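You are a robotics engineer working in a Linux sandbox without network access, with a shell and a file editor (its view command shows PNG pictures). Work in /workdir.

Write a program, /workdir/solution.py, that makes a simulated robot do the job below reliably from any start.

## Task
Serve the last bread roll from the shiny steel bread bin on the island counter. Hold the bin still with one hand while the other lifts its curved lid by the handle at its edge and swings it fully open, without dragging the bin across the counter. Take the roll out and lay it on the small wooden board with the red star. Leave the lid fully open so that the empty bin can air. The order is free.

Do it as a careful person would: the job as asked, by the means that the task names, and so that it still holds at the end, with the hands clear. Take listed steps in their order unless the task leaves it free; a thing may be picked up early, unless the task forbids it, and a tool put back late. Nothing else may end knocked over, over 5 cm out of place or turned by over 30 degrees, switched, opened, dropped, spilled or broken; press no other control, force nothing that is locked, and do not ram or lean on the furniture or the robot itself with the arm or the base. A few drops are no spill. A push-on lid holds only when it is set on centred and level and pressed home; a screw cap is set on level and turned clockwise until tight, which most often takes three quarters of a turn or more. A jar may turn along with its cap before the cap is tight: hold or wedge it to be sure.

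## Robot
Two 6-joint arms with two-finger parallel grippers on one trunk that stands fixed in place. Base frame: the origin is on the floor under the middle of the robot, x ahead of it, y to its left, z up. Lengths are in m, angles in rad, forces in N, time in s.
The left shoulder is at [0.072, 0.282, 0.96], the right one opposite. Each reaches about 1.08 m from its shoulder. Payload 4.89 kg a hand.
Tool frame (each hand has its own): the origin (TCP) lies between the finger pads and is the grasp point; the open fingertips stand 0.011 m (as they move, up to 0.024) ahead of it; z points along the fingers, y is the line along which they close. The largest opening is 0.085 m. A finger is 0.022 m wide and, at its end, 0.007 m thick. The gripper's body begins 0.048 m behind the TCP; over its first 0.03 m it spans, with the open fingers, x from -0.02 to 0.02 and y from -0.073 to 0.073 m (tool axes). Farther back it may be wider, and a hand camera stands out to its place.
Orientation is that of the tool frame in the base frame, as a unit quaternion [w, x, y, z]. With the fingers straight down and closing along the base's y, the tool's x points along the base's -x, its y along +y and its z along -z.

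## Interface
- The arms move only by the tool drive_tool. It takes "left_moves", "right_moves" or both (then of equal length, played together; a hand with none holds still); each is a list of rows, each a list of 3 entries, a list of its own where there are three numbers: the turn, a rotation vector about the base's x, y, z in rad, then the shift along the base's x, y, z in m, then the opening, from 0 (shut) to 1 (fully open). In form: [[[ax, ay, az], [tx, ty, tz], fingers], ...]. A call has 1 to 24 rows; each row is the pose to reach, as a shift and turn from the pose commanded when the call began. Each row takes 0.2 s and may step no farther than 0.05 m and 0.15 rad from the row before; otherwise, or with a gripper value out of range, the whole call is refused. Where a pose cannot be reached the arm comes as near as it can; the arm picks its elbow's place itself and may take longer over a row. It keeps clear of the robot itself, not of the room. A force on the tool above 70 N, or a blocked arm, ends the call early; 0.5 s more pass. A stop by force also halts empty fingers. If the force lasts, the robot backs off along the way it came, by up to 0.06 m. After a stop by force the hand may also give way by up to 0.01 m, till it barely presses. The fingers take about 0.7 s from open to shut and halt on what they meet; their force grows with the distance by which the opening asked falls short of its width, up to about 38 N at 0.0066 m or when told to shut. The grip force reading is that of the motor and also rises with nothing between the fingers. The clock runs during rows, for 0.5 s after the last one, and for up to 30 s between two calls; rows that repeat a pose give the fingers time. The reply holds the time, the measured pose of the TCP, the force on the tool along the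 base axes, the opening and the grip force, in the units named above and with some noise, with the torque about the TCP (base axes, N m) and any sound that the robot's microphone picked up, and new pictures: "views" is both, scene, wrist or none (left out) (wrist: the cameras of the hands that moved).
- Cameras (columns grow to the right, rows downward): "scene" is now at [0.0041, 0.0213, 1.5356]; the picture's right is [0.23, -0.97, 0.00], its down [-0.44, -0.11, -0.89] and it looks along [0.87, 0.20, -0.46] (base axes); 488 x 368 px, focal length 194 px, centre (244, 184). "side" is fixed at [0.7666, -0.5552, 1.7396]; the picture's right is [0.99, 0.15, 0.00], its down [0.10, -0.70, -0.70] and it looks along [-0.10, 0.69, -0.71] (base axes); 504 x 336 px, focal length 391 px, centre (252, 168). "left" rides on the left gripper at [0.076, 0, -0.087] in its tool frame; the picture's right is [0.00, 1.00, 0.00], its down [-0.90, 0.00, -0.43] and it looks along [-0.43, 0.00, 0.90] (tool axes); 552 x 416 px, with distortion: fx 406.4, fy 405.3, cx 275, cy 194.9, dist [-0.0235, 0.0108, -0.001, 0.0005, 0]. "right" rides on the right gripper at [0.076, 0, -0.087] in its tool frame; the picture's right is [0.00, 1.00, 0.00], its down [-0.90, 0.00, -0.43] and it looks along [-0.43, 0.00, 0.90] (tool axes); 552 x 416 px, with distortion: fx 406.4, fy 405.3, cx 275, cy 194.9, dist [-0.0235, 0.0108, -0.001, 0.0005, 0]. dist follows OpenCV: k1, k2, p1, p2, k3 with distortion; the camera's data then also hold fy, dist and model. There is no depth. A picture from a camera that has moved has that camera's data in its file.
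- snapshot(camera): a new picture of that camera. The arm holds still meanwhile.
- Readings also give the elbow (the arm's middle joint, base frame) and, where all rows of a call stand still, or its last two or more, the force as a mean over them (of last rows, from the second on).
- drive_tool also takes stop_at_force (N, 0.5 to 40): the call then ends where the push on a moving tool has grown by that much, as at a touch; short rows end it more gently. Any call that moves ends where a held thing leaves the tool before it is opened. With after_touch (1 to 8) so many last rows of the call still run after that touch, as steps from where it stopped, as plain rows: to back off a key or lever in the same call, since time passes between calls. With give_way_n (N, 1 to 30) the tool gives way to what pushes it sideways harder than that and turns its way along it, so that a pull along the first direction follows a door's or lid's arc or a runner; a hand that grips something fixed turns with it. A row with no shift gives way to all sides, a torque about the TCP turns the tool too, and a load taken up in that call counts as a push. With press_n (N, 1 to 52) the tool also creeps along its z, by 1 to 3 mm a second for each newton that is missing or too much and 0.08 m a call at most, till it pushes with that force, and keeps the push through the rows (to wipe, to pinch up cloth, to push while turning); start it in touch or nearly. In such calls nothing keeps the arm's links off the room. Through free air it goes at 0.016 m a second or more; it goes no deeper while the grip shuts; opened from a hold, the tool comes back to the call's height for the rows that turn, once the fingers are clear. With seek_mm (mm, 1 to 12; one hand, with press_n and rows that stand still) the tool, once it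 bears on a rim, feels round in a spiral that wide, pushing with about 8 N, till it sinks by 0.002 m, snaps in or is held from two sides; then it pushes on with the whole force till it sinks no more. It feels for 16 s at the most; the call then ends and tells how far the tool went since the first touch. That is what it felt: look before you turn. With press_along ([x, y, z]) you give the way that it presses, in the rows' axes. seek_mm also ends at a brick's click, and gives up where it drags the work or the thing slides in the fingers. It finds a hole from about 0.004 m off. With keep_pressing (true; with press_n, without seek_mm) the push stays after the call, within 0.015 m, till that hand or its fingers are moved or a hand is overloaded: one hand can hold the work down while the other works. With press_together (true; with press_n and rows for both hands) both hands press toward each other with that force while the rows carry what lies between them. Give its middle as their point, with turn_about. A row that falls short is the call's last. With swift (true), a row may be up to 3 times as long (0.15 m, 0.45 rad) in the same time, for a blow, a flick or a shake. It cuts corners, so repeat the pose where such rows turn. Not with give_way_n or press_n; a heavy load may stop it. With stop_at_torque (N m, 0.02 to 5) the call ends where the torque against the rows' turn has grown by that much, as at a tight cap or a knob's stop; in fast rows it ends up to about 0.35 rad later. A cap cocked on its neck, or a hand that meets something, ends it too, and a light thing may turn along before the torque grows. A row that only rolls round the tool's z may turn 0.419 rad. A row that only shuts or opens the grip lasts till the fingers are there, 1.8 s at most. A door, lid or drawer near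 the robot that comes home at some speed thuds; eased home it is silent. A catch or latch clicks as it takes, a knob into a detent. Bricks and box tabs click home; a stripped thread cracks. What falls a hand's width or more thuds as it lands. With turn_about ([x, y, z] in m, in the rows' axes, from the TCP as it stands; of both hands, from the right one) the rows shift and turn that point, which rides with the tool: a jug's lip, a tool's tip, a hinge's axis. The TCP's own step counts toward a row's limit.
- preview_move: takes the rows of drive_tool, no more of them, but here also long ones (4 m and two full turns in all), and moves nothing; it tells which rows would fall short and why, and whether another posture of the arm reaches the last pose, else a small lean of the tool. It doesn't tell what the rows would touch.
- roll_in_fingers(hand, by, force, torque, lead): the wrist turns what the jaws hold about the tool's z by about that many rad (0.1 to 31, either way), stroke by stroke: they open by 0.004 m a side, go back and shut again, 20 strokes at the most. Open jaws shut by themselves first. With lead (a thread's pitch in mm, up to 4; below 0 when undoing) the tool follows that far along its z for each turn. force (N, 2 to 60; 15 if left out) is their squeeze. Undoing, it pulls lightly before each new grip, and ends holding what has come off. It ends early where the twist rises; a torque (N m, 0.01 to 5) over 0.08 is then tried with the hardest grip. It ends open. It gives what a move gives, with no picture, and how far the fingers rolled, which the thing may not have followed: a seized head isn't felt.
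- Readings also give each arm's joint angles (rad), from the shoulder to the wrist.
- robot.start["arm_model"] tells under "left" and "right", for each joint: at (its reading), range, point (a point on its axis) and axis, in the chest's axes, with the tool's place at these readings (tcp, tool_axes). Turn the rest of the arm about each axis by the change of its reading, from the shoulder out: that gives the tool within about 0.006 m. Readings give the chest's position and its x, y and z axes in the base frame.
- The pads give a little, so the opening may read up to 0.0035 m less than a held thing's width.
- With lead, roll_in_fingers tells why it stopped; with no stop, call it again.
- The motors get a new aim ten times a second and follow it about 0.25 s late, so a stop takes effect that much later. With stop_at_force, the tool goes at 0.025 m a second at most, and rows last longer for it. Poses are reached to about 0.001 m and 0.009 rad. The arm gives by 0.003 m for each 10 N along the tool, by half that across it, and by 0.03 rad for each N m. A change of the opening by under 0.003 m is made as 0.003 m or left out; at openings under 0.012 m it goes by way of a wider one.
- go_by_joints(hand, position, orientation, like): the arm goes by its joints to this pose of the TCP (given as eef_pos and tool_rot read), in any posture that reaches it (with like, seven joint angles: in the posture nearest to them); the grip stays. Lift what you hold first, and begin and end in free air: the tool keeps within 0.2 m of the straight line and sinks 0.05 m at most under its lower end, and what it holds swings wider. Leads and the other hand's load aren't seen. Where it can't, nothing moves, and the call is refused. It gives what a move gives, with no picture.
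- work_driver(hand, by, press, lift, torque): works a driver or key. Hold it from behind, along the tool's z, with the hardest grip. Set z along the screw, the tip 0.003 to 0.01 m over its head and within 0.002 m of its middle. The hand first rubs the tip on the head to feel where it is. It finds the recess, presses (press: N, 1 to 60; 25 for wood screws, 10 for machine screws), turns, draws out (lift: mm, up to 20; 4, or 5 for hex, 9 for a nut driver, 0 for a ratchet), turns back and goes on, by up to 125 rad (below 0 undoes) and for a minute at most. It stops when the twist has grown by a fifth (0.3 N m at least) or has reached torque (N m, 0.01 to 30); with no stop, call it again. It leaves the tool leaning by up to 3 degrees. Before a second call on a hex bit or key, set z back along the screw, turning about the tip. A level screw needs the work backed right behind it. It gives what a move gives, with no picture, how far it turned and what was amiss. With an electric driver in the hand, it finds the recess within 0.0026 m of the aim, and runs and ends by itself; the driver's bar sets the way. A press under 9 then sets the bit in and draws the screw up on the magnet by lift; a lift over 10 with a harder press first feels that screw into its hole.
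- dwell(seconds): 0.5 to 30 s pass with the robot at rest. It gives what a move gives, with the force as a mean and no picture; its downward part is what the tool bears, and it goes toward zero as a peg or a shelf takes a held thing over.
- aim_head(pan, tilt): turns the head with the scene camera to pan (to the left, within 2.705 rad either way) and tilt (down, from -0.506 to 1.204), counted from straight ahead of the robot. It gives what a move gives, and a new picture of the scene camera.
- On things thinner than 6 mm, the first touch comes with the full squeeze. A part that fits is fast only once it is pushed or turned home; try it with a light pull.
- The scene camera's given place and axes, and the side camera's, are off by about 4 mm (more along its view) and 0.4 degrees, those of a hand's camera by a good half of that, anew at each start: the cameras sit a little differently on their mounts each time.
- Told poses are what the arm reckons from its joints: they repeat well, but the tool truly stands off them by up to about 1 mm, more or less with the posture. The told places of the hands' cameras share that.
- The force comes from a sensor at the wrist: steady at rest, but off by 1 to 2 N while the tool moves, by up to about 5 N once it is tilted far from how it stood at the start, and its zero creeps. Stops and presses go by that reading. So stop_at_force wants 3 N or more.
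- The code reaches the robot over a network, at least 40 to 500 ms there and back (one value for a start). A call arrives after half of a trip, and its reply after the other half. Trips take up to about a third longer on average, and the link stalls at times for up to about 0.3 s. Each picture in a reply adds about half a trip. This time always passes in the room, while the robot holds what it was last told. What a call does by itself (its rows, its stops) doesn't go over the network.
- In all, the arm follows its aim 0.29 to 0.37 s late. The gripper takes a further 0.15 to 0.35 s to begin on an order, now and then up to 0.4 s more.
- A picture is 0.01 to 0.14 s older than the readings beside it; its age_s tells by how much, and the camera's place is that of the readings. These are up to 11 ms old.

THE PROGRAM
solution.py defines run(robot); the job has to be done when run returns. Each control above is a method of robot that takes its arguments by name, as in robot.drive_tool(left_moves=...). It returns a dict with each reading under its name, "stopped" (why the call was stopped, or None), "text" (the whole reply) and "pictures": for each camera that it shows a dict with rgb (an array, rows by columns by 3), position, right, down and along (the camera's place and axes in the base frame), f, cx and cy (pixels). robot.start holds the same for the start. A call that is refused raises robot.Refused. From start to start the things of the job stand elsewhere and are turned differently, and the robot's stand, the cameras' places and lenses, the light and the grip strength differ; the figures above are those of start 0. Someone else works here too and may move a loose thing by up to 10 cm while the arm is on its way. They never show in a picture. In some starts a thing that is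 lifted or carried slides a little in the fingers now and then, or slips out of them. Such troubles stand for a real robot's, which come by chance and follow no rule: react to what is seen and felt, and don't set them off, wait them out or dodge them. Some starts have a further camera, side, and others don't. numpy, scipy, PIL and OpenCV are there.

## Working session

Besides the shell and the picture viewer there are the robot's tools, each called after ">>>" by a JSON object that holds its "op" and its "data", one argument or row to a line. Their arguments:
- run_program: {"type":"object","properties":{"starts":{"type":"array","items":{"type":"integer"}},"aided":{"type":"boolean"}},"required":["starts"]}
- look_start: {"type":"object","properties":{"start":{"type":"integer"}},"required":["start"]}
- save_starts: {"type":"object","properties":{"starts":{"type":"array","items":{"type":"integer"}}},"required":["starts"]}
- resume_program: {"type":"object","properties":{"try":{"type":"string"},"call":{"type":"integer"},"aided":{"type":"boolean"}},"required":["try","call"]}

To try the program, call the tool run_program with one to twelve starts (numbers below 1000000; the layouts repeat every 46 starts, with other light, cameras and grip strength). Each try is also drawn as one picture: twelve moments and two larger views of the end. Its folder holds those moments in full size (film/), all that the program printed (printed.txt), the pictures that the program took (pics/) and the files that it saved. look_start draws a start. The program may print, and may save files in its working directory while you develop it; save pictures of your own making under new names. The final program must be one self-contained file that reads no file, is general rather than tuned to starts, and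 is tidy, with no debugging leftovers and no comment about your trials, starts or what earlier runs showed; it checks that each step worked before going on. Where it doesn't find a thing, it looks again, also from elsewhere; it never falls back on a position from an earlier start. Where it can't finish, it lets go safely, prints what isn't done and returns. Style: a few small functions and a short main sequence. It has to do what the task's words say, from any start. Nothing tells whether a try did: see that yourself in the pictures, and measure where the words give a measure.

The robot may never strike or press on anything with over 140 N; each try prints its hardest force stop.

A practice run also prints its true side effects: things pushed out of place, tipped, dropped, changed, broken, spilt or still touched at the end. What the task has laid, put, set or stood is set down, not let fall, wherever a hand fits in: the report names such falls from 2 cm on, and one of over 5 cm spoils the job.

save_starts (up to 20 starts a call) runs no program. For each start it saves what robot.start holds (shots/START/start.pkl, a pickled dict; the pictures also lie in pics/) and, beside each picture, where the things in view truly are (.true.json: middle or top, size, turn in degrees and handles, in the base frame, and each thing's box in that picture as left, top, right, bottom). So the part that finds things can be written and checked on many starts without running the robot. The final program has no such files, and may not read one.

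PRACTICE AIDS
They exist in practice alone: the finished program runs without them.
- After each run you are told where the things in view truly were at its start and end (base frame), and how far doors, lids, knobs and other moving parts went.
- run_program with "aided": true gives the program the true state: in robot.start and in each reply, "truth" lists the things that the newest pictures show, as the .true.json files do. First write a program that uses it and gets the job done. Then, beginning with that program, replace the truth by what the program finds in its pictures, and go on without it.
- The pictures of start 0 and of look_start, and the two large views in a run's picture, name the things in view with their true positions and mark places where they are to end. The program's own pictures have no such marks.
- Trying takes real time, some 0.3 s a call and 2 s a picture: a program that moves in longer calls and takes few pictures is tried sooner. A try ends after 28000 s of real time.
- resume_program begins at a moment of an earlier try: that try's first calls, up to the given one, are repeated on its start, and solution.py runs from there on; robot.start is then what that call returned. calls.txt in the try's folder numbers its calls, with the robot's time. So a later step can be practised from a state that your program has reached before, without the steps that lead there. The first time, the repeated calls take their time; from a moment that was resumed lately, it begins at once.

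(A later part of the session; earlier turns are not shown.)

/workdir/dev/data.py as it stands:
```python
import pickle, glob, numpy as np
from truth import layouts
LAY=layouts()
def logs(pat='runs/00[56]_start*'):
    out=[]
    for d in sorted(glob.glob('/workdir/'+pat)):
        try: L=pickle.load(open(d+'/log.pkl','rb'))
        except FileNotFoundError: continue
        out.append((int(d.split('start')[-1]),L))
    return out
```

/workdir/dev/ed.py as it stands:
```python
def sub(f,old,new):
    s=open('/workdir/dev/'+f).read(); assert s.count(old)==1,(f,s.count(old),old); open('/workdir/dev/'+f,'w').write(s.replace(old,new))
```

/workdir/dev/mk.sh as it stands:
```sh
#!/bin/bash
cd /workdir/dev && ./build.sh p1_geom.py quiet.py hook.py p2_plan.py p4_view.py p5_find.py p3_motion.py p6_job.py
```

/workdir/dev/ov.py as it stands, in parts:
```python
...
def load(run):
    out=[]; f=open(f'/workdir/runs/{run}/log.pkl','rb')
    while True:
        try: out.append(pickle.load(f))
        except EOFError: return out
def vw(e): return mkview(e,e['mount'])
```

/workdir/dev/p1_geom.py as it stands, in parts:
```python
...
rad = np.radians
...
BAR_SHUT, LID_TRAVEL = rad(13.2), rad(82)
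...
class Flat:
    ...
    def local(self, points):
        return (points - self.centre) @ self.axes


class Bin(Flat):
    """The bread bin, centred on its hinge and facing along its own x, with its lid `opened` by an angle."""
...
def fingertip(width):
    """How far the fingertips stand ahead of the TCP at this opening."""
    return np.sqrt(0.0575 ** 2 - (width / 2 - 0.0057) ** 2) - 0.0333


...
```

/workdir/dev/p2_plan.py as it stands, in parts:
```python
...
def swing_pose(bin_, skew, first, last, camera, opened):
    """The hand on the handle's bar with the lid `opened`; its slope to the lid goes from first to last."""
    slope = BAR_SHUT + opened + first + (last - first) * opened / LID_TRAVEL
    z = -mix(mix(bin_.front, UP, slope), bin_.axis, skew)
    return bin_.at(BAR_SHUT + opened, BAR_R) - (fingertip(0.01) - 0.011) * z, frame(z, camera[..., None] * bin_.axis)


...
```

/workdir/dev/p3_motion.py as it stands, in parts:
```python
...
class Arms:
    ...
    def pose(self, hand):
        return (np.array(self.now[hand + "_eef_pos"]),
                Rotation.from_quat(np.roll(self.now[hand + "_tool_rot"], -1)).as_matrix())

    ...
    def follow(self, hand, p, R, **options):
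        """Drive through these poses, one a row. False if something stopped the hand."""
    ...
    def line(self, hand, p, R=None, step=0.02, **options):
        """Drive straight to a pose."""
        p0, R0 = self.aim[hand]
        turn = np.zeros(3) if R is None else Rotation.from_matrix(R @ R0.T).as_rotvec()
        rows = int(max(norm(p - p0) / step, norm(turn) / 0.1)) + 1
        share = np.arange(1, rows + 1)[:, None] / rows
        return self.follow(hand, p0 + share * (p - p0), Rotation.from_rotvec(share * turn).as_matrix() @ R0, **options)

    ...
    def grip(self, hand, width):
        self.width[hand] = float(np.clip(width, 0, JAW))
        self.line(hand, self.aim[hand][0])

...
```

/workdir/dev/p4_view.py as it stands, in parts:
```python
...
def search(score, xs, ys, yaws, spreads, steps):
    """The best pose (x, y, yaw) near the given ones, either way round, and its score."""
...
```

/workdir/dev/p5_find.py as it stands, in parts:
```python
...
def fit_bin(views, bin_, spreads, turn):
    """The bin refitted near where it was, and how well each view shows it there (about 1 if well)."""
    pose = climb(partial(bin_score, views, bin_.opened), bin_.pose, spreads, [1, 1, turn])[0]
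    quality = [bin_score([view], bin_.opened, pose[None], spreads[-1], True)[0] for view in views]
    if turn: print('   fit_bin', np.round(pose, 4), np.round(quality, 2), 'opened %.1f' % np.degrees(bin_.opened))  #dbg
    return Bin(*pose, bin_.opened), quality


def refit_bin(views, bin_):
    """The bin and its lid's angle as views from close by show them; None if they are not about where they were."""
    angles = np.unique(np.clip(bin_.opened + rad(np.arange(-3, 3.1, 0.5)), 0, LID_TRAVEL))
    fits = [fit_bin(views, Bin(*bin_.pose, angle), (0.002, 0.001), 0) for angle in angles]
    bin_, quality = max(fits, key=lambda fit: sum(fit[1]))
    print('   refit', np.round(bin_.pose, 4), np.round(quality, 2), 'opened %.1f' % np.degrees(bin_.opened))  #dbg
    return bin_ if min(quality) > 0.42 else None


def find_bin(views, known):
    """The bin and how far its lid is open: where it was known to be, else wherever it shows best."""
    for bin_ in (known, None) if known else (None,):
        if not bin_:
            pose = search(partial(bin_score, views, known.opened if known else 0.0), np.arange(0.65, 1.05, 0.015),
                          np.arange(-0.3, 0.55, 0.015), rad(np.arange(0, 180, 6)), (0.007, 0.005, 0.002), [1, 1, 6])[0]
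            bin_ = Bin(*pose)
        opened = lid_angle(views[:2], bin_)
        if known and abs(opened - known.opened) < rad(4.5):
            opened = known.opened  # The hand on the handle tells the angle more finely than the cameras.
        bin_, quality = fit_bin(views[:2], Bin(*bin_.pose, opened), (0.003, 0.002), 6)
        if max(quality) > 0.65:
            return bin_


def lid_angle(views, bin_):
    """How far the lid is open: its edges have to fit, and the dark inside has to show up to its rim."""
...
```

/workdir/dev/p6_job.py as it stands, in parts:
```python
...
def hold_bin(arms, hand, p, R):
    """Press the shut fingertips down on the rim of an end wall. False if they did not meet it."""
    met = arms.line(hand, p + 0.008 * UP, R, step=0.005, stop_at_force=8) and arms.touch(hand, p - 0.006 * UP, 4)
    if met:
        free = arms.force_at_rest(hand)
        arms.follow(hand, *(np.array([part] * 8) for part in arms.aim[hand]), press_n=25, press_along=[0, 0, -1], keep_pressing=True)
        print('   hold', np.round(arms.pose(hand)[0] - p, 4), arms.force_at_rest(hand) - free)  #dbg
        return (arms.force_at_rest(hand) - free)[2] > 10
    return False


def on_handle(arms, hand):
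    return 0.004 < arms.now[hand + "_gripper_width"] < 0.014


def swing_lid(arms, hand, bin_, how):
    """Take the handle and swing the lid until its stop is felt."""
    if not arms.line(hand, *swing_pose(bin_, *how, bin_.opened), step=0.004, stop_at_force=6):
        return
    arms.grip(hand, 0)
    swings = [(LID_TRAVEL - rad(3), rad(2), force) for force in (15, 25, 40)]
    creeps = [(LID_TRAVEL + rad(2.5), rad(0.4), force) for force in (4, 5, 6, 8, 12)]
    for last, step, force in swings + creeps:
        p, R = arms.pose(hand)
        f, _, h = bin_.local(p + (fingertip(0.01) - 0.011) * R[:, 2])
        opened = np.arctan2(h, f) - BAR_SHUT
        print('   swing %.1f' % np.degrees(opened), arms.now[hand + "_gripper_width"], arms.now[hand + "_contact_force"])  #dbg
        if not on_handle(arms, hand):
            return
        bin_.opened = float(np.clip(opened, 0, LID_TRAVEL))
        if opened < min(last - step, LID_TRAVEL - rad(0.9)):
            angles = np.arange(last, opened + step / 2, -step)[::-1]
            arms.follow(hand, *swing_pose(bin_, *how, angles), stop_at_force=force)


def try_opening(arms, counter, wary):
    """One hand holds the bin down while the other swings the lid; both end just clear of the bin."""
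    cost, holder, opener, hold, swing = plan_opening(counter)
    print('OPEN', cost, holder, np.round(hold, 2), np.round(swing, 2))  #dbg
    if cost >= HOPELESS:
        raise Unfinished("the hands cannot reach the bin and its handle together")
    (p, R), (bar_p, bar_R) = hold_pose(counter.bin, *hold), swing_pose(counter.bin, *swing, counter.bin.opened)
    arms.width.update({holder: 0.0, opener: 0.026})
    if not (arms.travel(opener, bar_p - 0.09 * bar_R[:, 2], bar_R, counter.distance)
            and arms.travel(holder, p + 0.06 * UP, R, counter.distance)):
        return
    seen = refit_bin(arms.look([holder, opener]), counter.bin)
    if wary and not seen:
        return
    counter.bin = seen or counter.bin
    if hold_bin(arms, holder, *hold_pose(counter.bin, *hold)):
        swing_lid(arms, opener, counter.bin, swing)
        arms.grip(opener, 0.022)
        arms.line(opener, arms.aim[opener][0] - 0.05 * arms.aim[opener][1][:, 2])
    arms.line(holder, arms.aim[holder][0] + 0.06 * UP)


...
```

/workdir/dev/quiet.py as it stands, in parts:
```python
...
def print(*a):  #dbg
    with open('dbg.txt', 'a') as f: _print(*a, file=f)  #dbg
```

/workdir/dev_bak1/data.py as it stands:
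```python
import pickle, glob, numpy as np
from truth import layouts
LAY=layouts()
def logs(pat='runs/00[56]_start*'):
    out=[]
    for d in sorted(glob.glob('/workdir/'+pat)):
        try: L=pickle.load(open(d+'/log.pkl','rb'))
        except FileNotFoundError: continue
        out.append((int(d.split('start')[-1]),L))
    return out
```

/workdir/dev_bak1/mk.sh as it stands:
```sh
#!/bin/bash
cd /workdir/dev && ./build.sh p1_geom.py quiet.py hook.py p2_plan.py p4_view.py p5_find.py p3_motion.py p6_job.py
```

View /workdir/runs/016_start352/film.png

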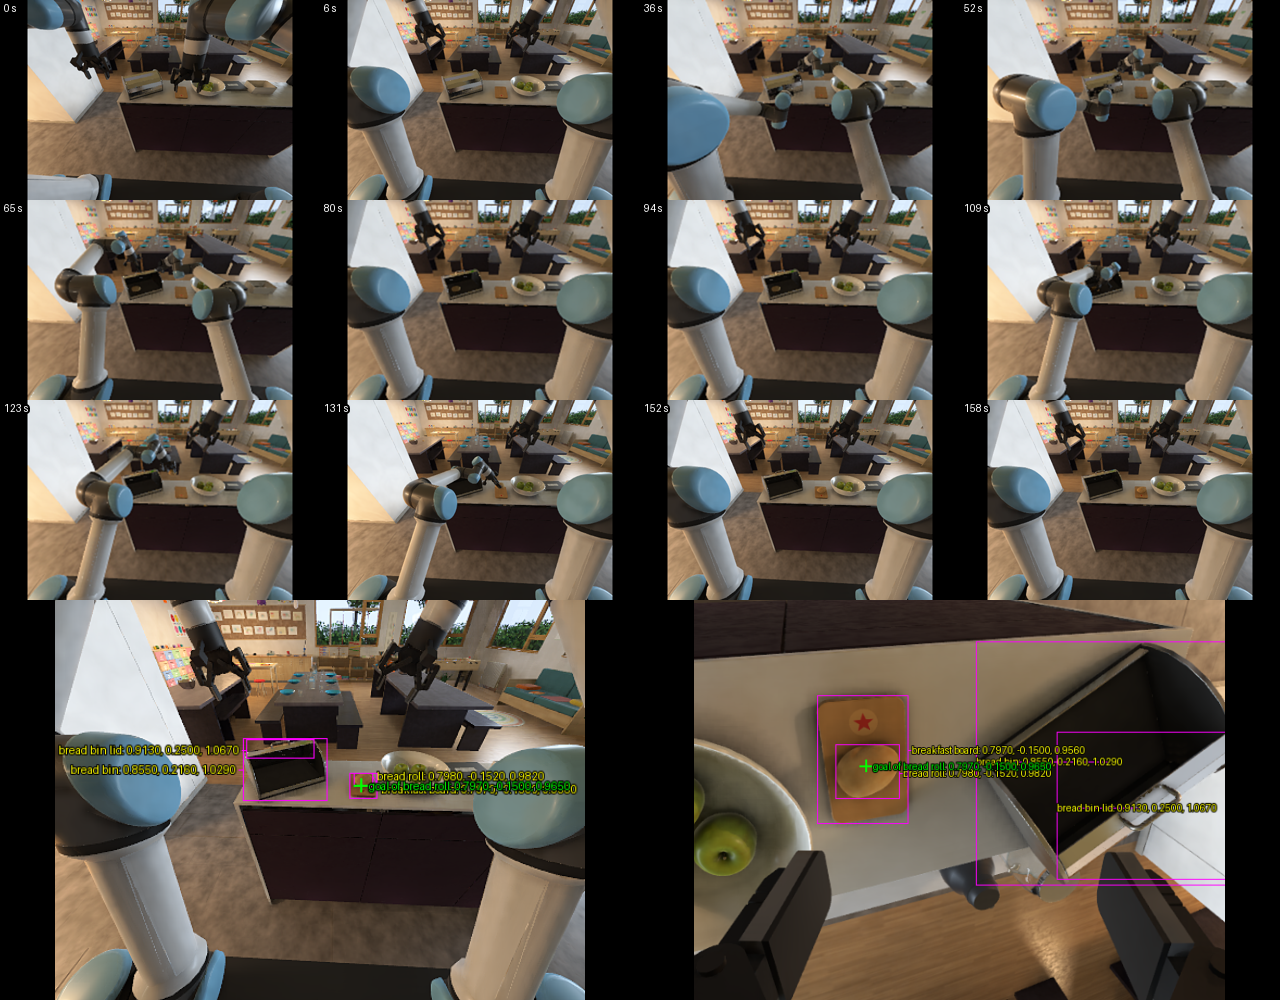

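```bash
cd /workdir/dev; cat > v12.py <<'E'
import glob,os,p5_find
from ov import *
p5_find.print=lambda *a:None
rows=[]
for d in sorted(glob.glob('/workdir/runs/01[036]_*')):
    run=os.path.basename(d); T=Bin(*LAY[int(run.split('start')[1])%46]['bin']); L=load(run)
    sv=[vw(e) for e in L[:2]]; cl=[vw(e) for e in L if e['tag']=='try_opening'][:2]
    b=fit_bin(sv,Bin(*(T.pose+[.002,.002,0])),(0.003,0.002),6)[0]
    c,q=fit_bin(cl,b,(0.002,0.001),0)
    j=fit_bin(cl+sv,b,(0.002,0.0012),3)[0]
    o=fit_bin(cl[1:],b,(0.002,0.001),0)[0]; h=fit_bin(cl[:1],b,(0.002,0.001),0)[0]
    e=np.r_[tuple(T.local(x.centre)[:2]*1000 for x in (b,c,j,o,h))]; rows.append(e)
    print(run,e.round(1),np.round(q,2),'yaw %.1f'%np.degrees(b.pose[2]-T.pose[2]))
print('survey close joint opener holder'); print(np.mean(rows,0).round(1)); print(np.std(rows,0).round(1)); print(np.abs(rows).max(0).round(1))
E
python v12.py
```

```text
010_start0 [ 3.   2.   1.3  0.   2.3  0.7  1.7 -8.   1.3  0. ] [1.37 0.8 ] yaw 0.2
010_start10 [-0.7 -1.2 -1.3 -0.3 -0.8 -0.8  0.2 -4.8 -1.5 -0.7] [1.14 0.7 ] yaw -0.3
010_start2 [ 1.  -0.3  0.3 -0.7  1.  -0.6  1.3 -1.   0.3 -0.7] [1.2  0.82] yaw -0.6
010_start25 [ 0.7  0.8 -0.1 -0.3  0.4  0.2  0.8 -0.7 -0.1 -0.3] [1.2  0.66] yaw -0.2
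010_start29 [ 0.7  2.  -0.6 -0.8  0.7  1.6  0.3 -1.9 -0.6 -0.8] [1.18 0.66] yaw 0.1
010_start3 [-2.   0.   0.1 -0.7 -1.7 -0.3  1.6 -1.4 -0.6 -0.8] [1.19 0.73] yaw 0.2
010_start4 [-2.3  0.7 -2.   0.5 -2.3  0.7 -2.7 -6.6 -2.   0.5] [1.26 0.67] yaw 0.0
010_start5 [-1.5 -0.8 -1.5 -0.1 -1.3 -0.3  0.1 -3.  -1.5 -0.1] [0.93 0.76] yaw 0.3
010_start6 [-0.   0.3  0.7  2.7 -0.4  1.7 -0.3 -0.7  1.3  3. ] [1.08 0.78] yaw -0.1
010_start7 [ 1.   0.  -0.   0.3  0.7  0.4  2.7 -3.  -0.3  0.3] [1.17 0.59] yaw 0.2
010_start8 [ 0.3  2.2  1.   1.1  0.6  2.1 -0.5  0.5  1.4  1.2] [1.04 0.71] yaw -1.0
010_start9 [  1.9  -0.4   1.    2.1   1.3  -0.   -0.7 -10.1   1.    2.1] [1.2  0.61] yaw -0.7
013_start10 [-0.6 -1.5 -1.1 -1.  -1.  -1.2  0.6 -5.  -1.2 -0.6] [1.2  0.67] yaw -0.3
013_start11 [ 1.1  0.9 -0.1  1.7  0.5  1.2  0.3 -2.4 -0.1  1.7] [1.2  0.82] yaw -0.3
013_start12 [ 1.  -0.2  0.6 -0.5  0.3 -0.1  1.   4.2  0.5 -0.8] [1.29 0.65] yaw 0.0
013_start13 [ 0.6  2.2  0.9  0.5  0.7  1.9  2.6 -9.7  0.9  0.5] [1.01 0.7 ] yaw 0.2
013_start14 [ 1.   1.3 -1.9  0.2  0.9  0.6  0.9 -3.2 -1.9  0.2] [1.2  0.56] yaw 0.3
013_start15 [ 2.   1.2  0.4 -0.6  0.5  0.   1.7 -2.1  0.4 -0.6] [1.38 0.71] yaw -0.6
013_start16 [ 1.   2.   0.  -0.3  0.6  0.7  1.7  2.  -0.3 -0.3] [1.39 0.77] yaw 0.0
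013_start18 [-2.8  1.2 -0.5 -0.5 -2.8  1.2 -1.7  2.3 -0.2 -0.6] [1.12 0.65] yaw 0.0
013_start19 [ 1.6  1.3  0.4  1.3  0.9  1.3  1.9 -0.8  0.2  1.5] [1.37 0.62] yaw -0.7
013_start20 [ 0.2  0.4 -0.8  1.1 -0.2  1.4 -0.6 -2.3 -0.8  1.1] [1.22 0.71] yaw 0.3
013_start21 [ 0.7 -0.  -0.3  0.2  0.7 -0.   0.4 -4.1 -0.6  0.3] [1.17 0.7 ] yaw -0.1
013_start3 [-2.1  0.7 -0.2 -0.7 -1.6 -0.3  1.2 -1.2 -0.9 -0.8] [1.2  0.69] yaw 0.0
016_start115 [ 1.   0.  -0.3 -0.3  0.3  0.   0.7 -2.7 -1.3 -0.3] [1.12 0.81] yaw 0.0
016_start15 [ 2.   1.2  0.4 -0.6  0.7  0.1  2.4 -3.2 -0.1 -0.5] [1.33 0.6 ] yaw -0.6
016_start162 [ 2.7  2.2 -1.8  1.8  2.6  1.8  2.9 -3.5 -1.8  1.8] [1.13 0.48] yaw 0.3
016_start210 [ 1.  -0.2 -1.  -0.1  0.3 -0.1 -0.   1.4 -1.4 -0. ] [1.26 0.82] yaw 0.0
016_start257 [-0.3 -1.6 -0.5 -0.9 -0.6 -0.9 -1.1 -6.9 -0.5 -0.9] [1.32 0.56] yaw -0.6
016_start304 [-0.1 -1.4  3.  -0.4  0.4 -1.   1.8 -1.1  3.3 -0.2] [1.12 0.8 ] yaw 0.3
016_start352 [ 1.7 -1.   0.4  1.3  1.5 -1.   0.9 -3.9  0.4  1.3] [1.04 0.74] yaw 0.1
016_start399 [ 0.7  0.1  1.6 -0.6  0.7  0.1  0.6 -3.1  1.6 -0.6] [1.3  0.57] yaw 0.3
016_start446 [ 1.   1.6 -0.2  1.   0.5  1.1 -1.   1.5  0.1  1. ] [1.18 0.75] yaw -0.5
016_start493 [  0.9   1.1  -0.2  -1.4   0.4  -0.7  -0.2 -11.1  -0.2  -1.4] [1.35 0.67] yaw -0.5
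016_start525 [ 2.1  0.2  0.8 -0.5  1.8  0.1  0.2 -6.5  0.8 -0.5] [1.49 0.67] yaw -0.5
016_start68 [ 2.5  1.  -0.8 -0.7  2.1 -1.1 -0.8 -4.  -0.4 -0.9] [1.07 0.74] yaw 0.0
survey close joint opener holder
[ 0.6  0.5 -0.1  0.1  0.3  0.3  0.6 -2.9 -0.1  0.1]
[1.4 1.1 1.  1.  1.2 0.9 1.3 3.4 1.1 1. ]
[ 3.   2.2  3.   2.7  2.8  2.1  2.9 11.1  3.3  3. ]
```

```bash
cd /workdir/dev; python - <<'E'
from ed import sub
s=open('p6_job.py').read()
a=s.index("def on_handle"); b=s.index("def try_opening")
new='''def swing_lid(arms, hand, bin_, how):
    """Take the handle and swing the lid, in stretches and at last slowly, until its stop is felt."""
    if not arms.line(hand, *swing_pose(bin_, *how, bin_.opened), step=0.004, stop_at_force=6):
        return
    swings = [(rad(last), rad(2), force) for last, force in [(27, 15), (54, 15), (79, 15), (79, 25), (79, 40)]]
    creeps = [(LID_TRAVEL + rad(2.5), rad(0.4), force) for force in (4, 5, 6, 8, 12)]
    for last, step, force in swings + creeps:
        before = bin_.opened
        if before > last - step:
            continue
        arms.grip(hand, 0.014)  # A fresh grip for each stretch, so that no strain builds up against the hinge.
        arms.grip(hand, 0)
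        if not on_handle(arms, hand):
            return
        arms.follow(hand, *swing_pose(bin_, *how, np.arange(last, before + step / 2, -step)[::-1]), stop_at_force=force)
        p, R = arms.pose(hand)
        f, _, h = bin_.local(p + (fingertip(0.01) - 0.011) * R[:, 2])
        print('   swing %.1f' % np.degrees(np.arctan2(h, f) - BAR_SHUT), arms.now[hand + "_gripper_width"], arms.now[hand + "_contact_force"])  #dbg
        if not on_handle(arms, hand):
            return
        bin_.opened = float(np.clip(np.arctan2(h, f) - BAR_SHUT, 0, LID_TRAVEL))
        if bin_.opened > LID_TRAVEL - rad(1 if bin_.opened < before + step else 0.3):
            return


'''
s=s[:a]+'''def on_handle(arms, hand):
    return 0.004 < arms.now[hand + "_gripper_width"] < 0.012


'''+new+s[b:]
open('p6_job.py','w').write(s)
sub('p6_job.py',"press_n=25","press_n=32")
sub('p5_find.py','''        opened = lid_angle(views[:2], bin_)
        if known and abs(opened - known.opened) < rad(4.5):
            opened = known.opened  # The hand on the handle tells the angle more finely than the cameras.
''','''        opened = lid_angle(views[:2], bin_)
        if abs(opened - expected) < rad(4.5):
            opened = expected  # Being shut, or the hand on the handle, tells the angle more finely than the cameras.
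''')
sub('p5_find.py','''    for bin_ in (known, None) if known else (None,):
        if not bin_:
            pose = search(partial(bin_score, views, known.opened if known else 0.0), np''','''    expected = known.opened if known else 0.0
    for bin_ in (known, None) if known else (None,):
        if not bin_:
            pose = search(partial(bin_score, views, expected), np''')
sub('p5_find.py',"    bin_, quality = max(fits, key=lambda fit: sum(fit[1]))\n","    bin_, quality = max(fits, key=lambda fit: sum(fit[1]) + 0.15 * (fit[0].opened == bin_.opened))\n")
E
./mk.sh
```

```text
1026 ../solution.py
```

>>> {"op": "run_program", "data": {
  "starts": [352,162,399,304,4601,9217,23025,46013,92010,138029,460006,920014]
}}

```text
start 352: the program ran to its end; ended at 170 s after 95 calls; force stops 0; side effects: none; picture: runs/017_start352/film.png
truly, at the start (base frame, m): bread bin middle [0.853, 0.215, 1.029], turned -61.0 degrees; bread bin lid middle [0.788, 0.178, 1.06], turned to -0.0 degrees (shut 0.0, open 82.0); breakfast board middle [0.797, -0.15, 0.956], turned 88.0 degrees
truly, at the end (base frame, m): bread bin middle [0.857, 0.218, 1.029], turned -60.0 degrees; bread bin lid middle [0.917, 0.252, 1.065], turned to 82.0 degrees (shut 0.0, open 82.0); bread roll middle [0.796, -0.151, 0.982]; breakfast board middle [0.797, -0.15, 0.956], turned 88.0 degrees
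truly, parts that move: bread bin lid turns from 0 (shut) to 82 (open) degrees: -0 at the start, -0 to 82 on the way, 82 at the end; tin cupboard top drawer slides from 0 (shut) to 225 (open) mm: 0 at the start, 0 to 0 on the way, 0 at the end; salad cupboard top drawer slides from 0 (shut) to 225 (open) mm: 0 at the start, 0 to 0 on the way, 0 at the end

start 162: the program ran to its end; ended at 229 s after 112 calls; force stops 0; side effects: none; picture: runs/017_start162/film.png
truly, at the start (base frame, m): bread bin middle [0.811, 0.149, 1.029], turned -113.0 degrees; bread bin lid middle [0.742, 0.178, 1.06], turned to -0.0 degrees (shut 0.0, open 82.0); breakfast board middle [0.695, -0.159, 0.956], turned 0.0 degrees
truly, at the end (base frame, m): bread bin middle [0.811, 0.149, 1.029], turned -113.0 degrees; bread bin lid middle [0.874, 0.123, 1.065], turned to 82.0 degrees (shut 0.0, open 82.0); bread roll middle [0.7, -0.157, 0.982]; breakfast board middle [0.695, -0.159, 0.956], turned 0.0 degrees
truly, parts that move: bread bin lid turns from 0 (shut) to 82 (open) degrees: -0 at the start, -0 to 82 on the way, 82 at the end; tin cupboard top drawer slides from 0 (shut) to 225 (open) mm: 0 at the start, 0 to 0 on the way, 0 at the end

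start 399: the program ran to its end; ended at 191 s after 94 calls; force stops 0; side effects: none; picture: runs/017_start399/film.png
truly, at the start (base frame, m): bread bin middle [0.909, 0.149, 1.029], turned -159.0 degrees; bread bin lid middle [0.882, 0.219, 1.06], turned to -0.0 degrees (shut 0.0, open 82.0); breakfast board middle [0.848, -0.118, 0.956], turned 94.0 degrees
truly, at the end (base frame, m): bread bin middle [0.909, 0.149, 1.029], turned -159.0 degrees; bread bin lid middle [0.934, 0.085, 1.065], turned to 82.0 degrees (shut 0.0, open 82.0); bread roll middle [0.852, -0.117, 0.982]; breakfast board middle [0.848, -0.118, 0.956], turned 94.0 degrees
truly, parts that move: bread bin lid turns from 0 (shut) to 82 (open) degrees: -0 at the start, -0 to 82 on the way, 82 at the end; tin cupboard top drawer slides from 0 (shut) to 225 (open) mm: 0 at the start, 0 to 0 on the way, 0 at the end; salad cupboard top drawer slides from 0 (shut) to 225 (open) mm: 0 at the start, 0 to 0 on the way, 0 at the end

start 304: the program ran to its end; ended at 187 s after 94 calls; force stops 0; side effects: none; picture: runs/017_start304/film.png
truly, at the start (base frame, m): bread bin middle [0.832, 0.23, 1.029], turned -41.0 degrees; bread bin lid middle [0.783, 0.173, 1.06], turned to -0.0 degrees (shut 0.0, open 82.0); breakfast board middle [0.951, -0.101, 0.956], turned -105.0 degrees
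truly, at the end (base frame, m): bread bin middle [0.832, 0.23, 1.029], turned -41.0 degrees; bread bin lid middle [0.876, 0.281, 1.067], turned to 80.7 degrees (shut 0.0, open 82.0); bread roll middle [0.952, -0.104, 0.982]; breakfast board middle [0.951, -0.101, 0.956], turned -105.0 degrees
truly, parts that move: bread bin lid turns from 0 (shut) to 82 (open) degrees: -0 at the start, -0 to 80.7 on the way, 80.7 at the end; tin cupboard top drawer slides from 0 (shut) to 225 (open) mm: 0 at the start, 0 to 0 on the way, 0 at the end

start 4601: the program ran to its end; ended at 176 s after 93 calls; force stops 0; side effects: none; picture: runs/017_start4601/film.png
truly, at the start (base frame, m): bread bin middle [0.858, 0.253, 1.029], turned -12.0 degrees; bread bin lid middle [0.842, 0.18, 1.06], turned to -0.0 degrees (shut 0.0, open 82.0); breakfast board middle [0.731, -0.126, 0.956], turned -80.0 degrees
truly, at the end (base frame, m): bread bin middle [0.858, 0.253, 1.029], turned -12.0 degrees; bread bin lid middle [0.872, 0.321, 1.065], turned to 82.0 degrees (shut 0.0, open 82.0); bread roll middle [0.727, -0.124, 0.982]; breakfast board middle [0.731, -0.126, 0.956], turned -80.0 degrees
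truly, parts that move: bread bin lid turns from 0 (shut) to 82 (open) degrees: -0 at the start, -0 to 82 on the way, 82 at the end; tin cupboard top drawer slides from 0 (shut) to 225 (open) mm: 0 at the start, 0 to 0 on the way, 0 at the end

start 9217: the program ran to its end; ended at 237 s after 127 calls; force stops 0; side effects: none; picture: runs/017_start9217/film.png
truly, at the start (base frame, m): bread bin middle [0.824, 0.176, 1.029], turned -150.0 degrees; bread bin lid middle [0.786, 0.241, 1.06], turned to -0.0 degrees (shut 0.0, open 82.0); breakfast board middle [0.914, -0.18, 0.956], turned 107.0 degrees
truly, at the end (base frame, m): bread bin middle [0.824, 0.176, 1.029], turned -150.0 degrees; bread bin lid middle [0.859, 0.116, 1.065], turned to 82.0 degrees (shut 0.0, open 82.0); bread roll middle [0.916, -0.174, 0.982]; breakfast board middle [0.914, -0.18, 0.956], turned 107.0 degrees
truly, parts that move: bread bin lid turns from 0 (shut) to 82 (open) degrees: -0 at the start, -0 to 82 on the way, 82 at the end; tin cupboard top drawer slides from 0 (shut) to 225 (open) mm: 0 at the start, 0 to 0 on the way, 0 at the end

start 23025: the program ran to its end; ended at 280 s after 130 calls; force stops 0; side effects: none; picture: runs/017_start23025/film.png
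truly, at the start (base frame, m): bread bin middle [0.86, 0.173, 1.029], turned -157.0 degrees; bread bin lid middle [0.831, 0.242, 1.06], turned to -0.0 degrees (shut 0.0, open 82.0); breakfast board middle [0.924, -0.126, 0.956], turned 177.0 degrees
truly, at the end (base frame, m): bread bin middle [0.86, 0.173, 1.029], turned -157.0 degrees; bread bin lid middle [0.887, 0.11, 1.065], turned to 82.0 degrees (shut 0.0, open 82.0); bread roll middle [0.923, -0.125, 0.982]; breakfast board middle [0.924, -0.126, 0.956], turned 177.0 degrees
truly, parts that move: bread bin lid turns from 0 (shut) to 82 (open) degrees: -0 at the start, -0 to 82 on the way, 82 at the end; tin cupboard top drawer slides from 0 (shut) to 225 (open) mm: 0 at the start, 0 to 0 on the way, 0 at the end

start 46013: the program ran to its end; ended at 179 s after 93 calls; force stops 0; side effects: none; picture: runs/017_start46013/film.png
truly, at the start (base frame, m): bread bin middle [0.839, 0.198, 1.029], turned -11.0 degrees; bread bin lid middle [0.825, 0.124, 1.06], turned to -0.0 degrees (shut 0.0, open 82.0); breakfast board middle [0.76, -0.131, 0.956], turned -114.0 degrees
truly, at the end (base frame, m): bread bin middle [0.839, 0.198, 1.029], turned -11.0 degrees; bread bin lid middle [0.852, 0.266, 1.065], turned to 82.0 degrees (shut 0.0, open 82.0); bread roll middle [0.763, -0.133, 0.982]; breakfast board middle [0.76, -0.131, 0.956], turned -114.0 degrees
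truly, parts that move: bread bin lid turns from 0 (shut) to 82 (open) degrees: -0 at the start, -0 to 82 on the way, 82 at the end; tin cupboard top drawer slides from 0 (shut) to 225 (open) mm: 0 at the start, 0 to 0 on the way, 0 at the end; salad cupboard top drawer slides from 0 (shut) to 225 (open) mm: 0 at the start, 0 to 0 on the way, 0 at the end

start 92010: the program ran to its end; ended at 267 s after 120 calls; force stops 0; side effects: none; picture: runs/017_start92010/film.png
truly, at the start (base frame, m): bread bin middle [0.901, 0.169, 1.029], turned -14.0 degrees; bread bin lid middle [0.882, 0.096, 1.06], turned to -0.0 degrees (shut 0.0, open 82.0); breakfast board middle [0.805, -0.16, 0.956], turned 86.0 degrees
truly, at the end (base frame, m): bread bin middle [0.901, 0.169, 1.029], turned -14.0 degrees; bread bin lid middle [0.918, 0.236, 1.065], turned to 82.0 degrees (shut 0.0, open 82.0); bread roll middle [0.812, -0.163, 0.982]; breakfast board middle [0.805, -0.16, 0.956], turned 86.0 degrees
truly, parts that move: bread bin lid turns from 0 (shut) to 82 (open) degrees: -0 at the start, -0 to 82 on the way, 82 at the end; tin cupboard top drawer slides from 0 (shut) to 225 (open) mm: 0 at the start, 0 to 0 on the way, 0 at the end; salad cupboard top drawer slides from 0 (shut) to 225 (open) mm: 0 at the start, 0 to 0 on the way, 0 at the end

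start 138029: the program ran to its end; ended at 238 s after 127 calls; force stops 0; side effects: none; picture: runs/017_start138029/film.png
truly, at the start (base frame, m): bread bin middle [0.853, 0.22, 1.029], turned -143.0 degrees; bread bin lid middle [0.808, 0.28, 1.06], turned to -0.0 degrees (shut 0.0, open 82.0); breakfast board middle [0.948, -0.089, 0.956], turned -9.0 degrees
truly, at the end (base frame, m): bread bin middle [0.853, 0.22, 1.029], turned -143.0 degrees; bread bin lid middle [0.894, 0.165, 1.065], turned to 82.0 degrees (shut 0.0, open 82.0); bread roll middle [0.946, -0.088, 0.982]; breakfast board middle [0.948, -0.089, 0.956], turned -9.0 degrees
truly, parts that move: bread bin lid turns from 0 (shut) to 82 (open) degrees: -0 at the start, -0 to 82 on the way, 82 at the end; tin cupboard top drawer slides from 0 (shut) to 225 (open) mm: 0 at the start, 0 to 0 on the way, 0 at the end

start 460006: the program ran to its end; ended at 187 s after 91 calls; force stops 0; side effects: none; picture: runs/017_start460006/film.png
truly, at the start (base frame, m): bread bin middle [0.96, 0.15, 1.029], turned -90.0 degrees; bread bin lid middle [0.885, 0.15, 1.06], turned to -0.0 degrees (shut 0.0, open 82.0); breakfast board middle [0.849, -0.088, 0.956], turned -88.0 degrees
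truly, at the end (base frame, m): bread bin middle [0.96, 0.15, 1.029], turned -90.0 degrees; bread bin lid middle [1.029, 0.15, 1.065], turned to 82.0 degrees (shut 0.0, open 82.0); bread roll middle [0.854, -0.081, 0.982]; breakfast board middle [0.849, -0.088, 0.956], turned -88.0 degrees
truly, parts that move: bread bin lid turns from 0 (shut) to 82 (open) degrees: -0 at the start, -0 to 82 on the way, 82 at the end; tin cupboard top drawer slides from 0 (shut) to 225 (open) mm: 0 at the start, 0 to 0 on the way, 0 at the end

start 920014: the program ran to its end; ended at 184 s after 104 calls; force stops 0; side effects: none; picture: runs/017_start920014/film.png
truly, at the start (base frame, m): bread bin middle [0.796, 0.241, 1.029], turned -143.0 degrees; bread bin lid middle [0.751, 0.301, 1.06], turned to -0.0 degrees (shut 0.0, open 82.0); breakfast board middle [0.884, -0.145, 0.956], turned 95.0 degrees
truly, at the end (base frame, m): bread bin middle [0.796, 0.241, 1.029], turned -143.0 degrees; bread bin lid middle [0.838, 0.186, 1.065], turned to 82.0 degrees (shut 0.0, open 82.0); bread roll middle [0.868, -0.147, 0.982]; breakfast board middle [0.884, -0.145, 0.956], turned 95.0 degrees
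truly, parts that move: bread bin lid turns from 0 (shut) to 82 (open) degrees: -0 at the start, -0 to 82 on the way, 82 at the end; tin cupboard top drawer slides from 0 (shut) to 225 (open) mm: 0 at the start, 0 to 0 on the way, 0 at the end
```

```bash
cd /workdir/runs; for s in 352 304 399; do echo == $s; grep -E "^OPEN|refit|fit_bin|hold |swing|touch|SHORT|mount" 017_start$s/dbg.txt | cut -c1-110 | uniq; done; for s in 162 92010 920014; do echo == $s; grep -v -E "pic|STOP|route.*lack 0.000|mount|bowl|lid " 017_start$s/dbg.txt | grep -v -E "travel.*\[ ?-?0\.00?0?[0-9]* +-?0\.00?0?[0-9]* +-?0\.00" | cut -c1-130 ; done
```

```text
== 352
   mount [ 0.0012 -0.0033  0.001 ] 1.84
   mount [ 0.0027 -0.002  -0.001 ] 1.88
   fit_bin [0.851  0.2147 3.6499] [1.   0.98] opened 0.0
OPEN 0.24925043250367554 right [ 1.    1.57  0.    0.31 -0.84 -1.  ] [-0.35  0.26  0.   -1.  ]
   refit [0.8527 0.2133 3.6499] [1.08 0.72] opened 0.0
   touch right push 0.0 [ 0.0003 -0.0002  0.0037]
   touch right push 0.4 [ 0.0002 -0.0003  0.0036]
   hold [-0.001  -0.0012 -0.0031] [-0.4 -0.7 27.5]
   swing 26.8 0.0079 [3.2, 2.0, -2.9]
   swing 53.7 0.0079 [-2.1, 1.6, 0.4]
   swing 78.6 0.0079 [-1.1, 1.4, 4.1]
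   swing 79.3 0.0079 [1.2, 2.0, 3.1]
   swing 80.8 0.0079 [0.3, 3.1, 2.5]
   swing 84.2 0.0079 [-2.1, -3.0, 2.2]
   fit_bin [0.8557 0.218  3.6639] [0.81 0.97] opened 82.0
   touch left push 1.6 [-0.0005  0.0013  0.0238]
   fit_bin [0.8557 0.218  3.6599] [0.81 0.96] opened 82.0
   fit_bin [0.8547 0.218  3.6659] [0.82 1.  ] opened 82.0
== 304
   mount [ 0.0002  0.0003 -0.0002] 1.89
   mount [ 0.     -0.0017  0.0017] 2.01
   fit_bin [0.8313 0.2303 4.0054] [0.9  0.95] opened 0.0
OPEN 0.4045418595649183 right [ 1.    1.31  0.    0.31 -0.84 -1.  ] [-0.35  0.26  0.    1.  ]
   refit [0.83   0.228  4.0054] [1.17 0.69] opened 0.0
   touch right push -0.4 [ 0.0006 -0.001   0.004 ]
   touch right push -0.3 [ 0.0005 -0.0009  0.0041]
   hold [-0.0011 -0.0022 -0.0035] [ 7.8  0.3 33.5]
   swing 27.1 0.0079 [1.0, -3.5, -1.6]
   swing 53.8 0.0079 [-0.5, -2.7, 1.5]
   swing 78.8 0.0079 [1.4, -2.4, 2.9]
   swing 81.9 0.0079 [2.4, -0.8, 1.5]
   fit_bin [0.83   0.23   4.0014] [0.76 0.91] opened 81.9
   touch right push 2.1 [0.0004 0.0001 0.0201]
   fit_bin [0.83   0.23   4.0034] [0.76 0.94] opened 81.9
   fit_bin [0.83   0.23   4.0034] [0.76 0.92] opened 81.9
== 399
   mount [0.0005 0.0028 0.0047] 1.91
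   mount [-0.0002  0.0008  0.003 ] 2.00
   fit_bin [0.9083 0.1497 1.9437] [1.03 1.14] opened 0.0
OPEN 0.2823697049958805 right [ 1.    1.57  0.    0.31  0.63 -1.  ] [ 0.35  0.26 -0.26 -1.  ]
   refit [0.909  0.1497 1.9437] [1.2  0.58] opened 0.0
   touch right push 0.5 [ 0.0003 -0.0002  0.0063]
   touch right push 0.2 [ 0.0002 -0.0002  0.0063]
   hold [-0.0002 -0.0008 -0.    ] [ 2.1  0.3 32.5]
   swing 26.9 0.008 [1.4, 5.1, -1.4]
   swing 53.8 0.008 [-1.3, 2.1, -1.0]
   swing 78.7 0.008 [-0.1, 2.7, 0.5]
   swing 81.2 0.008 [0.7, 0.2, -0.1]
   swing 82.2 0.008 [0.5, 2.3, 0.7]
   fit_bin [0.909  0.1483 1.9377] [0.93 1.18] opened 82.0
   touch left push 1.5 [ 0.0005 -0.0007  0.023 ]
   fit_bin [0.909  0.1483 1.9417] [0.93 1.18] opened 82.0
   fit_bin [0.9087 0.1483 1.9417] [0.95 1.22] opened 82.0
== 162
SURVEY
   travel right [0.     0.0004 0.0004] rows 10
   fit_bin [0.8077 0.1483 2.7454] [0.72 1.03] opened 0.0
   board [ 0.695  -0.159   1.5828] 3.73 [0.94, 1.25, 0.65, 0.9]
OPEN 0.15352717957250114 right [ 1.    1.57  0.    0.31  0.   -1.  ] [ 0.    0.26 -0.26 -1.  ]
   refit [0.812  0.1467 2.7454] [1.11 0.4 ] opened 0.0
SURVEY
   travel right [0.0002 0.     0.0009] rows 13
   fit_bin [0.8077 0.1483 2.7474] [0.76 1.02] opened 0.0
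   board [ 0.695  -0.159   1.5828] 3.70 [0.91, 1.24, 0.65, 0.9]
OPEN 0.15352717957250114 right [ 1.    1.57  0.    0.31  0.21 -1.  ] [ 0.    0.26 -0.26 -1.  ]
   travel left [ 0.     -0.0005  0.0009] rows 24
   refit [0.812  0.147  2.7474] [1.29 0.42] opened 0.0
SURVEY
   travel right [ 0.0006 -0.001   0.    ] rows 13
   fit_bin [0.8083 0.1483 2.7474] [0.8  1.01] opened 0.0
   board [ 0.695  -0.159   1.5828] 3.70 [0.91, 1.24, 0.65, 0.9]
OPEN 0.15352717957250114 right [ 1.    1.57  0.    0.31  0.   -1.  ] [ 0.    0.26 -0.26 -1.  ]
   refit [0.8113 0.147  2.7474] [1.21 0.43] opened 0.0
   touch right push 0.0 [ 0.0002 -0.0002  0.0065]
   touch right push 0.3 [ 0.0011 -0.0002  0.0067]
   hold [ 0.0007 -0.0006  0.0005] [ 1.7  0.3 31. ]
   swing 27.0 0.0078 [3.0, 4.4, -4.2]
   swing 54.0 0.0078 [2.2, 5.3, -3.8]
   swing 78.9 0.0078 [0.9, 4.9, -3.9]
   swing 81.5 0.0078 [-0.6, 1.1, -0.2]
   swing 81.3 0.0081 [-0.3, 0.5, -0.3]
SURVEY
   fit_bin [0.809  0.148  2.7434] [0.75 0.9 ] opened 81.3
   board [ 0.695  -0.159   1.5828] 3.72 [0.93, 1.25, 0.65, 0.9]
LOCATE
   roll [0.814  0.224  4.1488] 1.87 [0.99, 0.88]
   look left 0.10
   roll [0.8142 0.2236 1.2072] 0.97 [0.97]
   carry left [0.8  0.01 0.  ] z [ 0.54  0.19 -0.82] x [-0.77 -0.27 -0.57]
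   carry right [2.08 0.14 0.02] z [ 0.81 -0.16 -0.56] x [ 0.55 -0.11  0.83]
CARRY left 0.80
   roll [0.8134 0.2238 1.0596] 0.78 [0.78]
   shift [0.0006 0.0005 0.0004]
   holds 0.0536 [1.6, 1.4, 0.7]
LAY [ 0.691 -0.161  0.99 ] 0.00
   holds 0.0536 [0.8, 0.8, 0.5]
   board [ 0.694  -0.159   1.5588] 2.62 [0.98, 0.41, 0.48, 0.75]
   touch left push 1.3 [-0.0003 -0.0001  0.0204]
   set down True [-0.0003 -0.0001 -0.0046]
SURVEY
   route left lack 0.003 gaps 0.063 0.141 min 0.037 bend 1.38
   fit_bin [0.809  0.148  2.7434] [0.76 0.92] opened 81.3
   board [ 0.695  -0.159   1.5828] 3.64 [0.95, 1.24, 0.57, 0.88]
LOCATE
   roll [ 0.6972 -0.1586  0.7956] 1.23 [0.25, 0.97]
   look right 0.03
   roll [ 0.6998 -0.1596  3.9968] 0.96 [0.96]
SURVEY
   fit_bin [0.809  0.1477 2.7434] [0.75 0.91] opened 81.3
   board [ 0.695  -0.159   1.5828] 3.63 [0.96, 1.23, 0.56, 0.88]
== 92010
SURVEY
   fit_bin [0.8997 0.1693 4.4582] [0.93 0.9 ] opened 0.0
   board [ 0.804  -0.16    3.0598] 4.36 [1.17, 1.23, 0.66, 1.3]
OPEN 1.6281281618771157 left [-1.    1.57  0.    0.31 -0.63 -1.  ] [-0.52  0.26 -0.87  1.  ]
   travel right [ 0.0004  0.     -0.0004] rows 30
   refit [0.9013 0.1703 4.4582] [1.05 0.41] opened 0.0
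SURVEY
   fit_bin [0.8997 0.1697 4.4582] [0.93 0.91] opened 0.0
   board [ 0.804 -0.16   3.05 ] 4.34 [1.15, 1.23, 0.65, 1.31]
OPEN 1.6340576612924582 left [-1.    1.57  0.    0.31 -0.63 -1.  ] [-0.52  0.26 -0.87  1.  ]
   travel right [ 0.      0.001  -0.0005] rows 30
   refit [0.9013 0.1707 4.4582] [1.11 0.4 ] opened 0.0
SURVEY
   fit_bin [0.8997 0.1697 4.4582] [0.94 0.87] opened 0.0
   board [ 0.804 -0.16   3.05 ] 4.34 [1.16, 1.22, 0.65, 1.3]
OPEN 1.6340576612924582 left [-1.    1.57  0.    0.31 -0.63 -1.  ] [-0.52  0.26 -0.87  1.  ]
   refit [0.901  0.1707 4.4582] [1.12 0.31] opened 0.0
   touch left push -0.2 [ 0.0007 -0.0002  0.0054]
   touch left push -0.4 [ 0.0007 -0.0002  0.0054]
   hold [ 0.0002  0.0002 -0.0009] [ 0.1 -2.3 32.6]
   swing 26.6 0.0079 [1.6, 2.8, -5.8]
   swing 53.6 0.0079 [0.8, 1.4, -8.4]
   swing 78.5 0.0079 [0.3, -0.8, -2.2]
   swing 81.7 0.0079 [-2.4, 0.0, 0.1]
   swing 81.6 0.0079 [0.4, 1.0, -0.5]
SURVEY
   travel left [ 0.0001 -0.0006 -0.    ] rows 7
   fit_bin [0.8997 0.1717 4.4642] [0.9 0.9] opened 81.6
   board [ 0.804  -0.159   3.0598] 4.32 [1.16, 1.22, 0.62, 1.31]
LOCATE
   roll [0.8262 0.1642 3.1496] 1.00 [0.07, 0.94]
   look right 0.18
   roll [ 0.8242  0.1606 -0.288 ] 0.99 [0.99]
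   carry left [1.52 0.18 0.  ] z [ 0.04  0.37 -0.93] x [ 0.18 -0.92 -0.36]
   carry right [0.96 0.03 0.02] z [-0.12  0.82 -0.56] x [-0.08  0.55  0.83]
CARRY right 1.00
   roll [0.8268 0.162  2.8136] 0.62 [0.62]
   shift [0.0006 0.0028 0.0008]
   holds 0.0548 [1.2, 1.3, 1.2]
LAY [ 0.798 -0.156  0.987] 0.02
   holds 0.0548 [1.2, 0.9, 1.5]
   board [ 0.806  -0.157   3.0838] 2.51 [0.82, 0.67, 0.0, 1.02]
   touch right push 2.0 [-0.0006  0.0002  0.0245]
   set down True [-0.0006  0.0002 -0.0006]
SURVEY
   fit_bin [0.8997 0.1717 4.4642] [0.91 0.9 ] opened 81.6
   board [ 0.804  -0.159   3.0598] 4.22 [1.12, 1.22, 0.59, 1.29]
LOCATE
   roll [ 0.8084 -0.16    3.5852] 1.46 [0.75, 0.71]
   look right 0.02
   roll [ 0.811  -0.1648  3.9568] 0.91 [0.91]
SURVEY
   fit_bin [0.8997 0.1717 4.4642] [0.93 0.89] opened 81.6
   board [ 0.804  -0.159   3.0598] 4.24 [1.13, 1.22, 0.6, 1.29]
== 920014
SURVEY
   fit_bin [0.7963 0.2413 2.2131] [0.96 1.04] opened 0.0
   board [ 0.882  -0.145   3.2496] 2.68 [0.5, 1.26, 0.53, 0.39]
OPEN 0.17039153889092307 right [ 1.    1.57  0.    0.31  0.63 -1.  ] [ 0.17  0.26  0.   -1.  ]
   refit [0.7967 0.2393 2.2131] [1.3  0.41] opened 0.0
SURVEY
   fit_bin [0.7957 0.2413 2.2171] [0.96 0.99] opened 0.0
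   board [ 0.882  -0.145   3.2496] 2.72 [0.53, 1.25, 0.55, 0.39]
OPEN 0.1687861740507005 right [ 1.    1.57  0.    0.31  0.63 -1.  ] [ 0.17  0.26  0.   -1.  ]
   travel right [ 0.0003 -0.0008 -0.    ] rows 11
   refit [0.7967 0.2397 2.2171] [1.32 0.47] opened 0.0
   touch right push -0.5 [-0.0002 -0.0006  0.0059]
   touch right push 0.3 [0.0003 0.0001 0.0061]
   hold [-0.     -0.0004 -0.0002] [ 1.3  2.2 31.7]
   swing 27.1 0.0076 [-1.9, 1.9, 0.3]
   swing 54.1 0.0076 [-2.2, 0.5, -0.7]
   swing 79.2 0.0076 [1.5, 0.8, -1.9]
   swing 81.5 0.0076 [-2.9, 0.1, 0.0]
   swing 81.5 0.0076 [-1.3, -0.7, 0.0]
SURVEY
   fit_bin [0.7967 0.2397 2.2151] [0.75 1.06] opened 81.5
   board [ 0.883  -0.144   3.2496] 2.73 [0.54, 1.25, 0.5, 0.44]
LOCATE
   roll [0.8396 0.301  0.5236] 0.94 [0.97, -0.03]
   look left 0.09
   roll [0.8376 0.3018 3.8092] 0.96 [0.96]
   carry left [0.87 0.   0.33] z [ 0.55 -0.17 -0.82] x [-0.78  0.24 -0.57]
   carry right [1.1849e+02 1.1040e+02 2.0000e-02] z [ 0.79  0.26 -0.56] x [0.53 0.18 0.83]
CARRY left 1.20
   roll [0.8382 0.3046 0.304 ] 0.81 [0.81]
   shift [0.0002 0.0029 0.0001]
   holds 0.0543 [1.0, 1.0, 1.5]
LAY [ 0.859 -0.146  0.99 ] 0.33
   travel left [0.     0.001  0.0008] rows 39
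   holds 0.0543 [1.2, 1.0, 1.0]
   board [ 0.884 -0.157  3.026] 1.75 [0.63, 0.61, 0.23, 0.28]
   touch left push 2.1 [ 0.0003 -0.0003  0.0237]
   set down True [ 0.0002 -0.0003 -0.001 ]
SURVEY
   fit_bin [0.7967 0.2397 2.2111] [0.78 1.12] opened 81.5
   board [ 0.882  -0.144   3.2496] 2.98 [0.8, 1.24, 0.51, 0.43]
LOCATE
   roll [ 0.8654 -0.147   0.4552] 1.40 [0.53, 0.87]
   look right 0.04
   travel right [-0.     -0.0001  0.0003] rows 6
   roll [ 0.8666 -0.1464  0.4552] 0.93 [0.93]
SURVEY
   fit_bin [0.7967 0.2397 2.2111] [0.79 1.05] opened 81.5
   board [ 0.882  -0.144   3.2496] 2.99 [0.82, 1.24, 0.5, 0.43]
```

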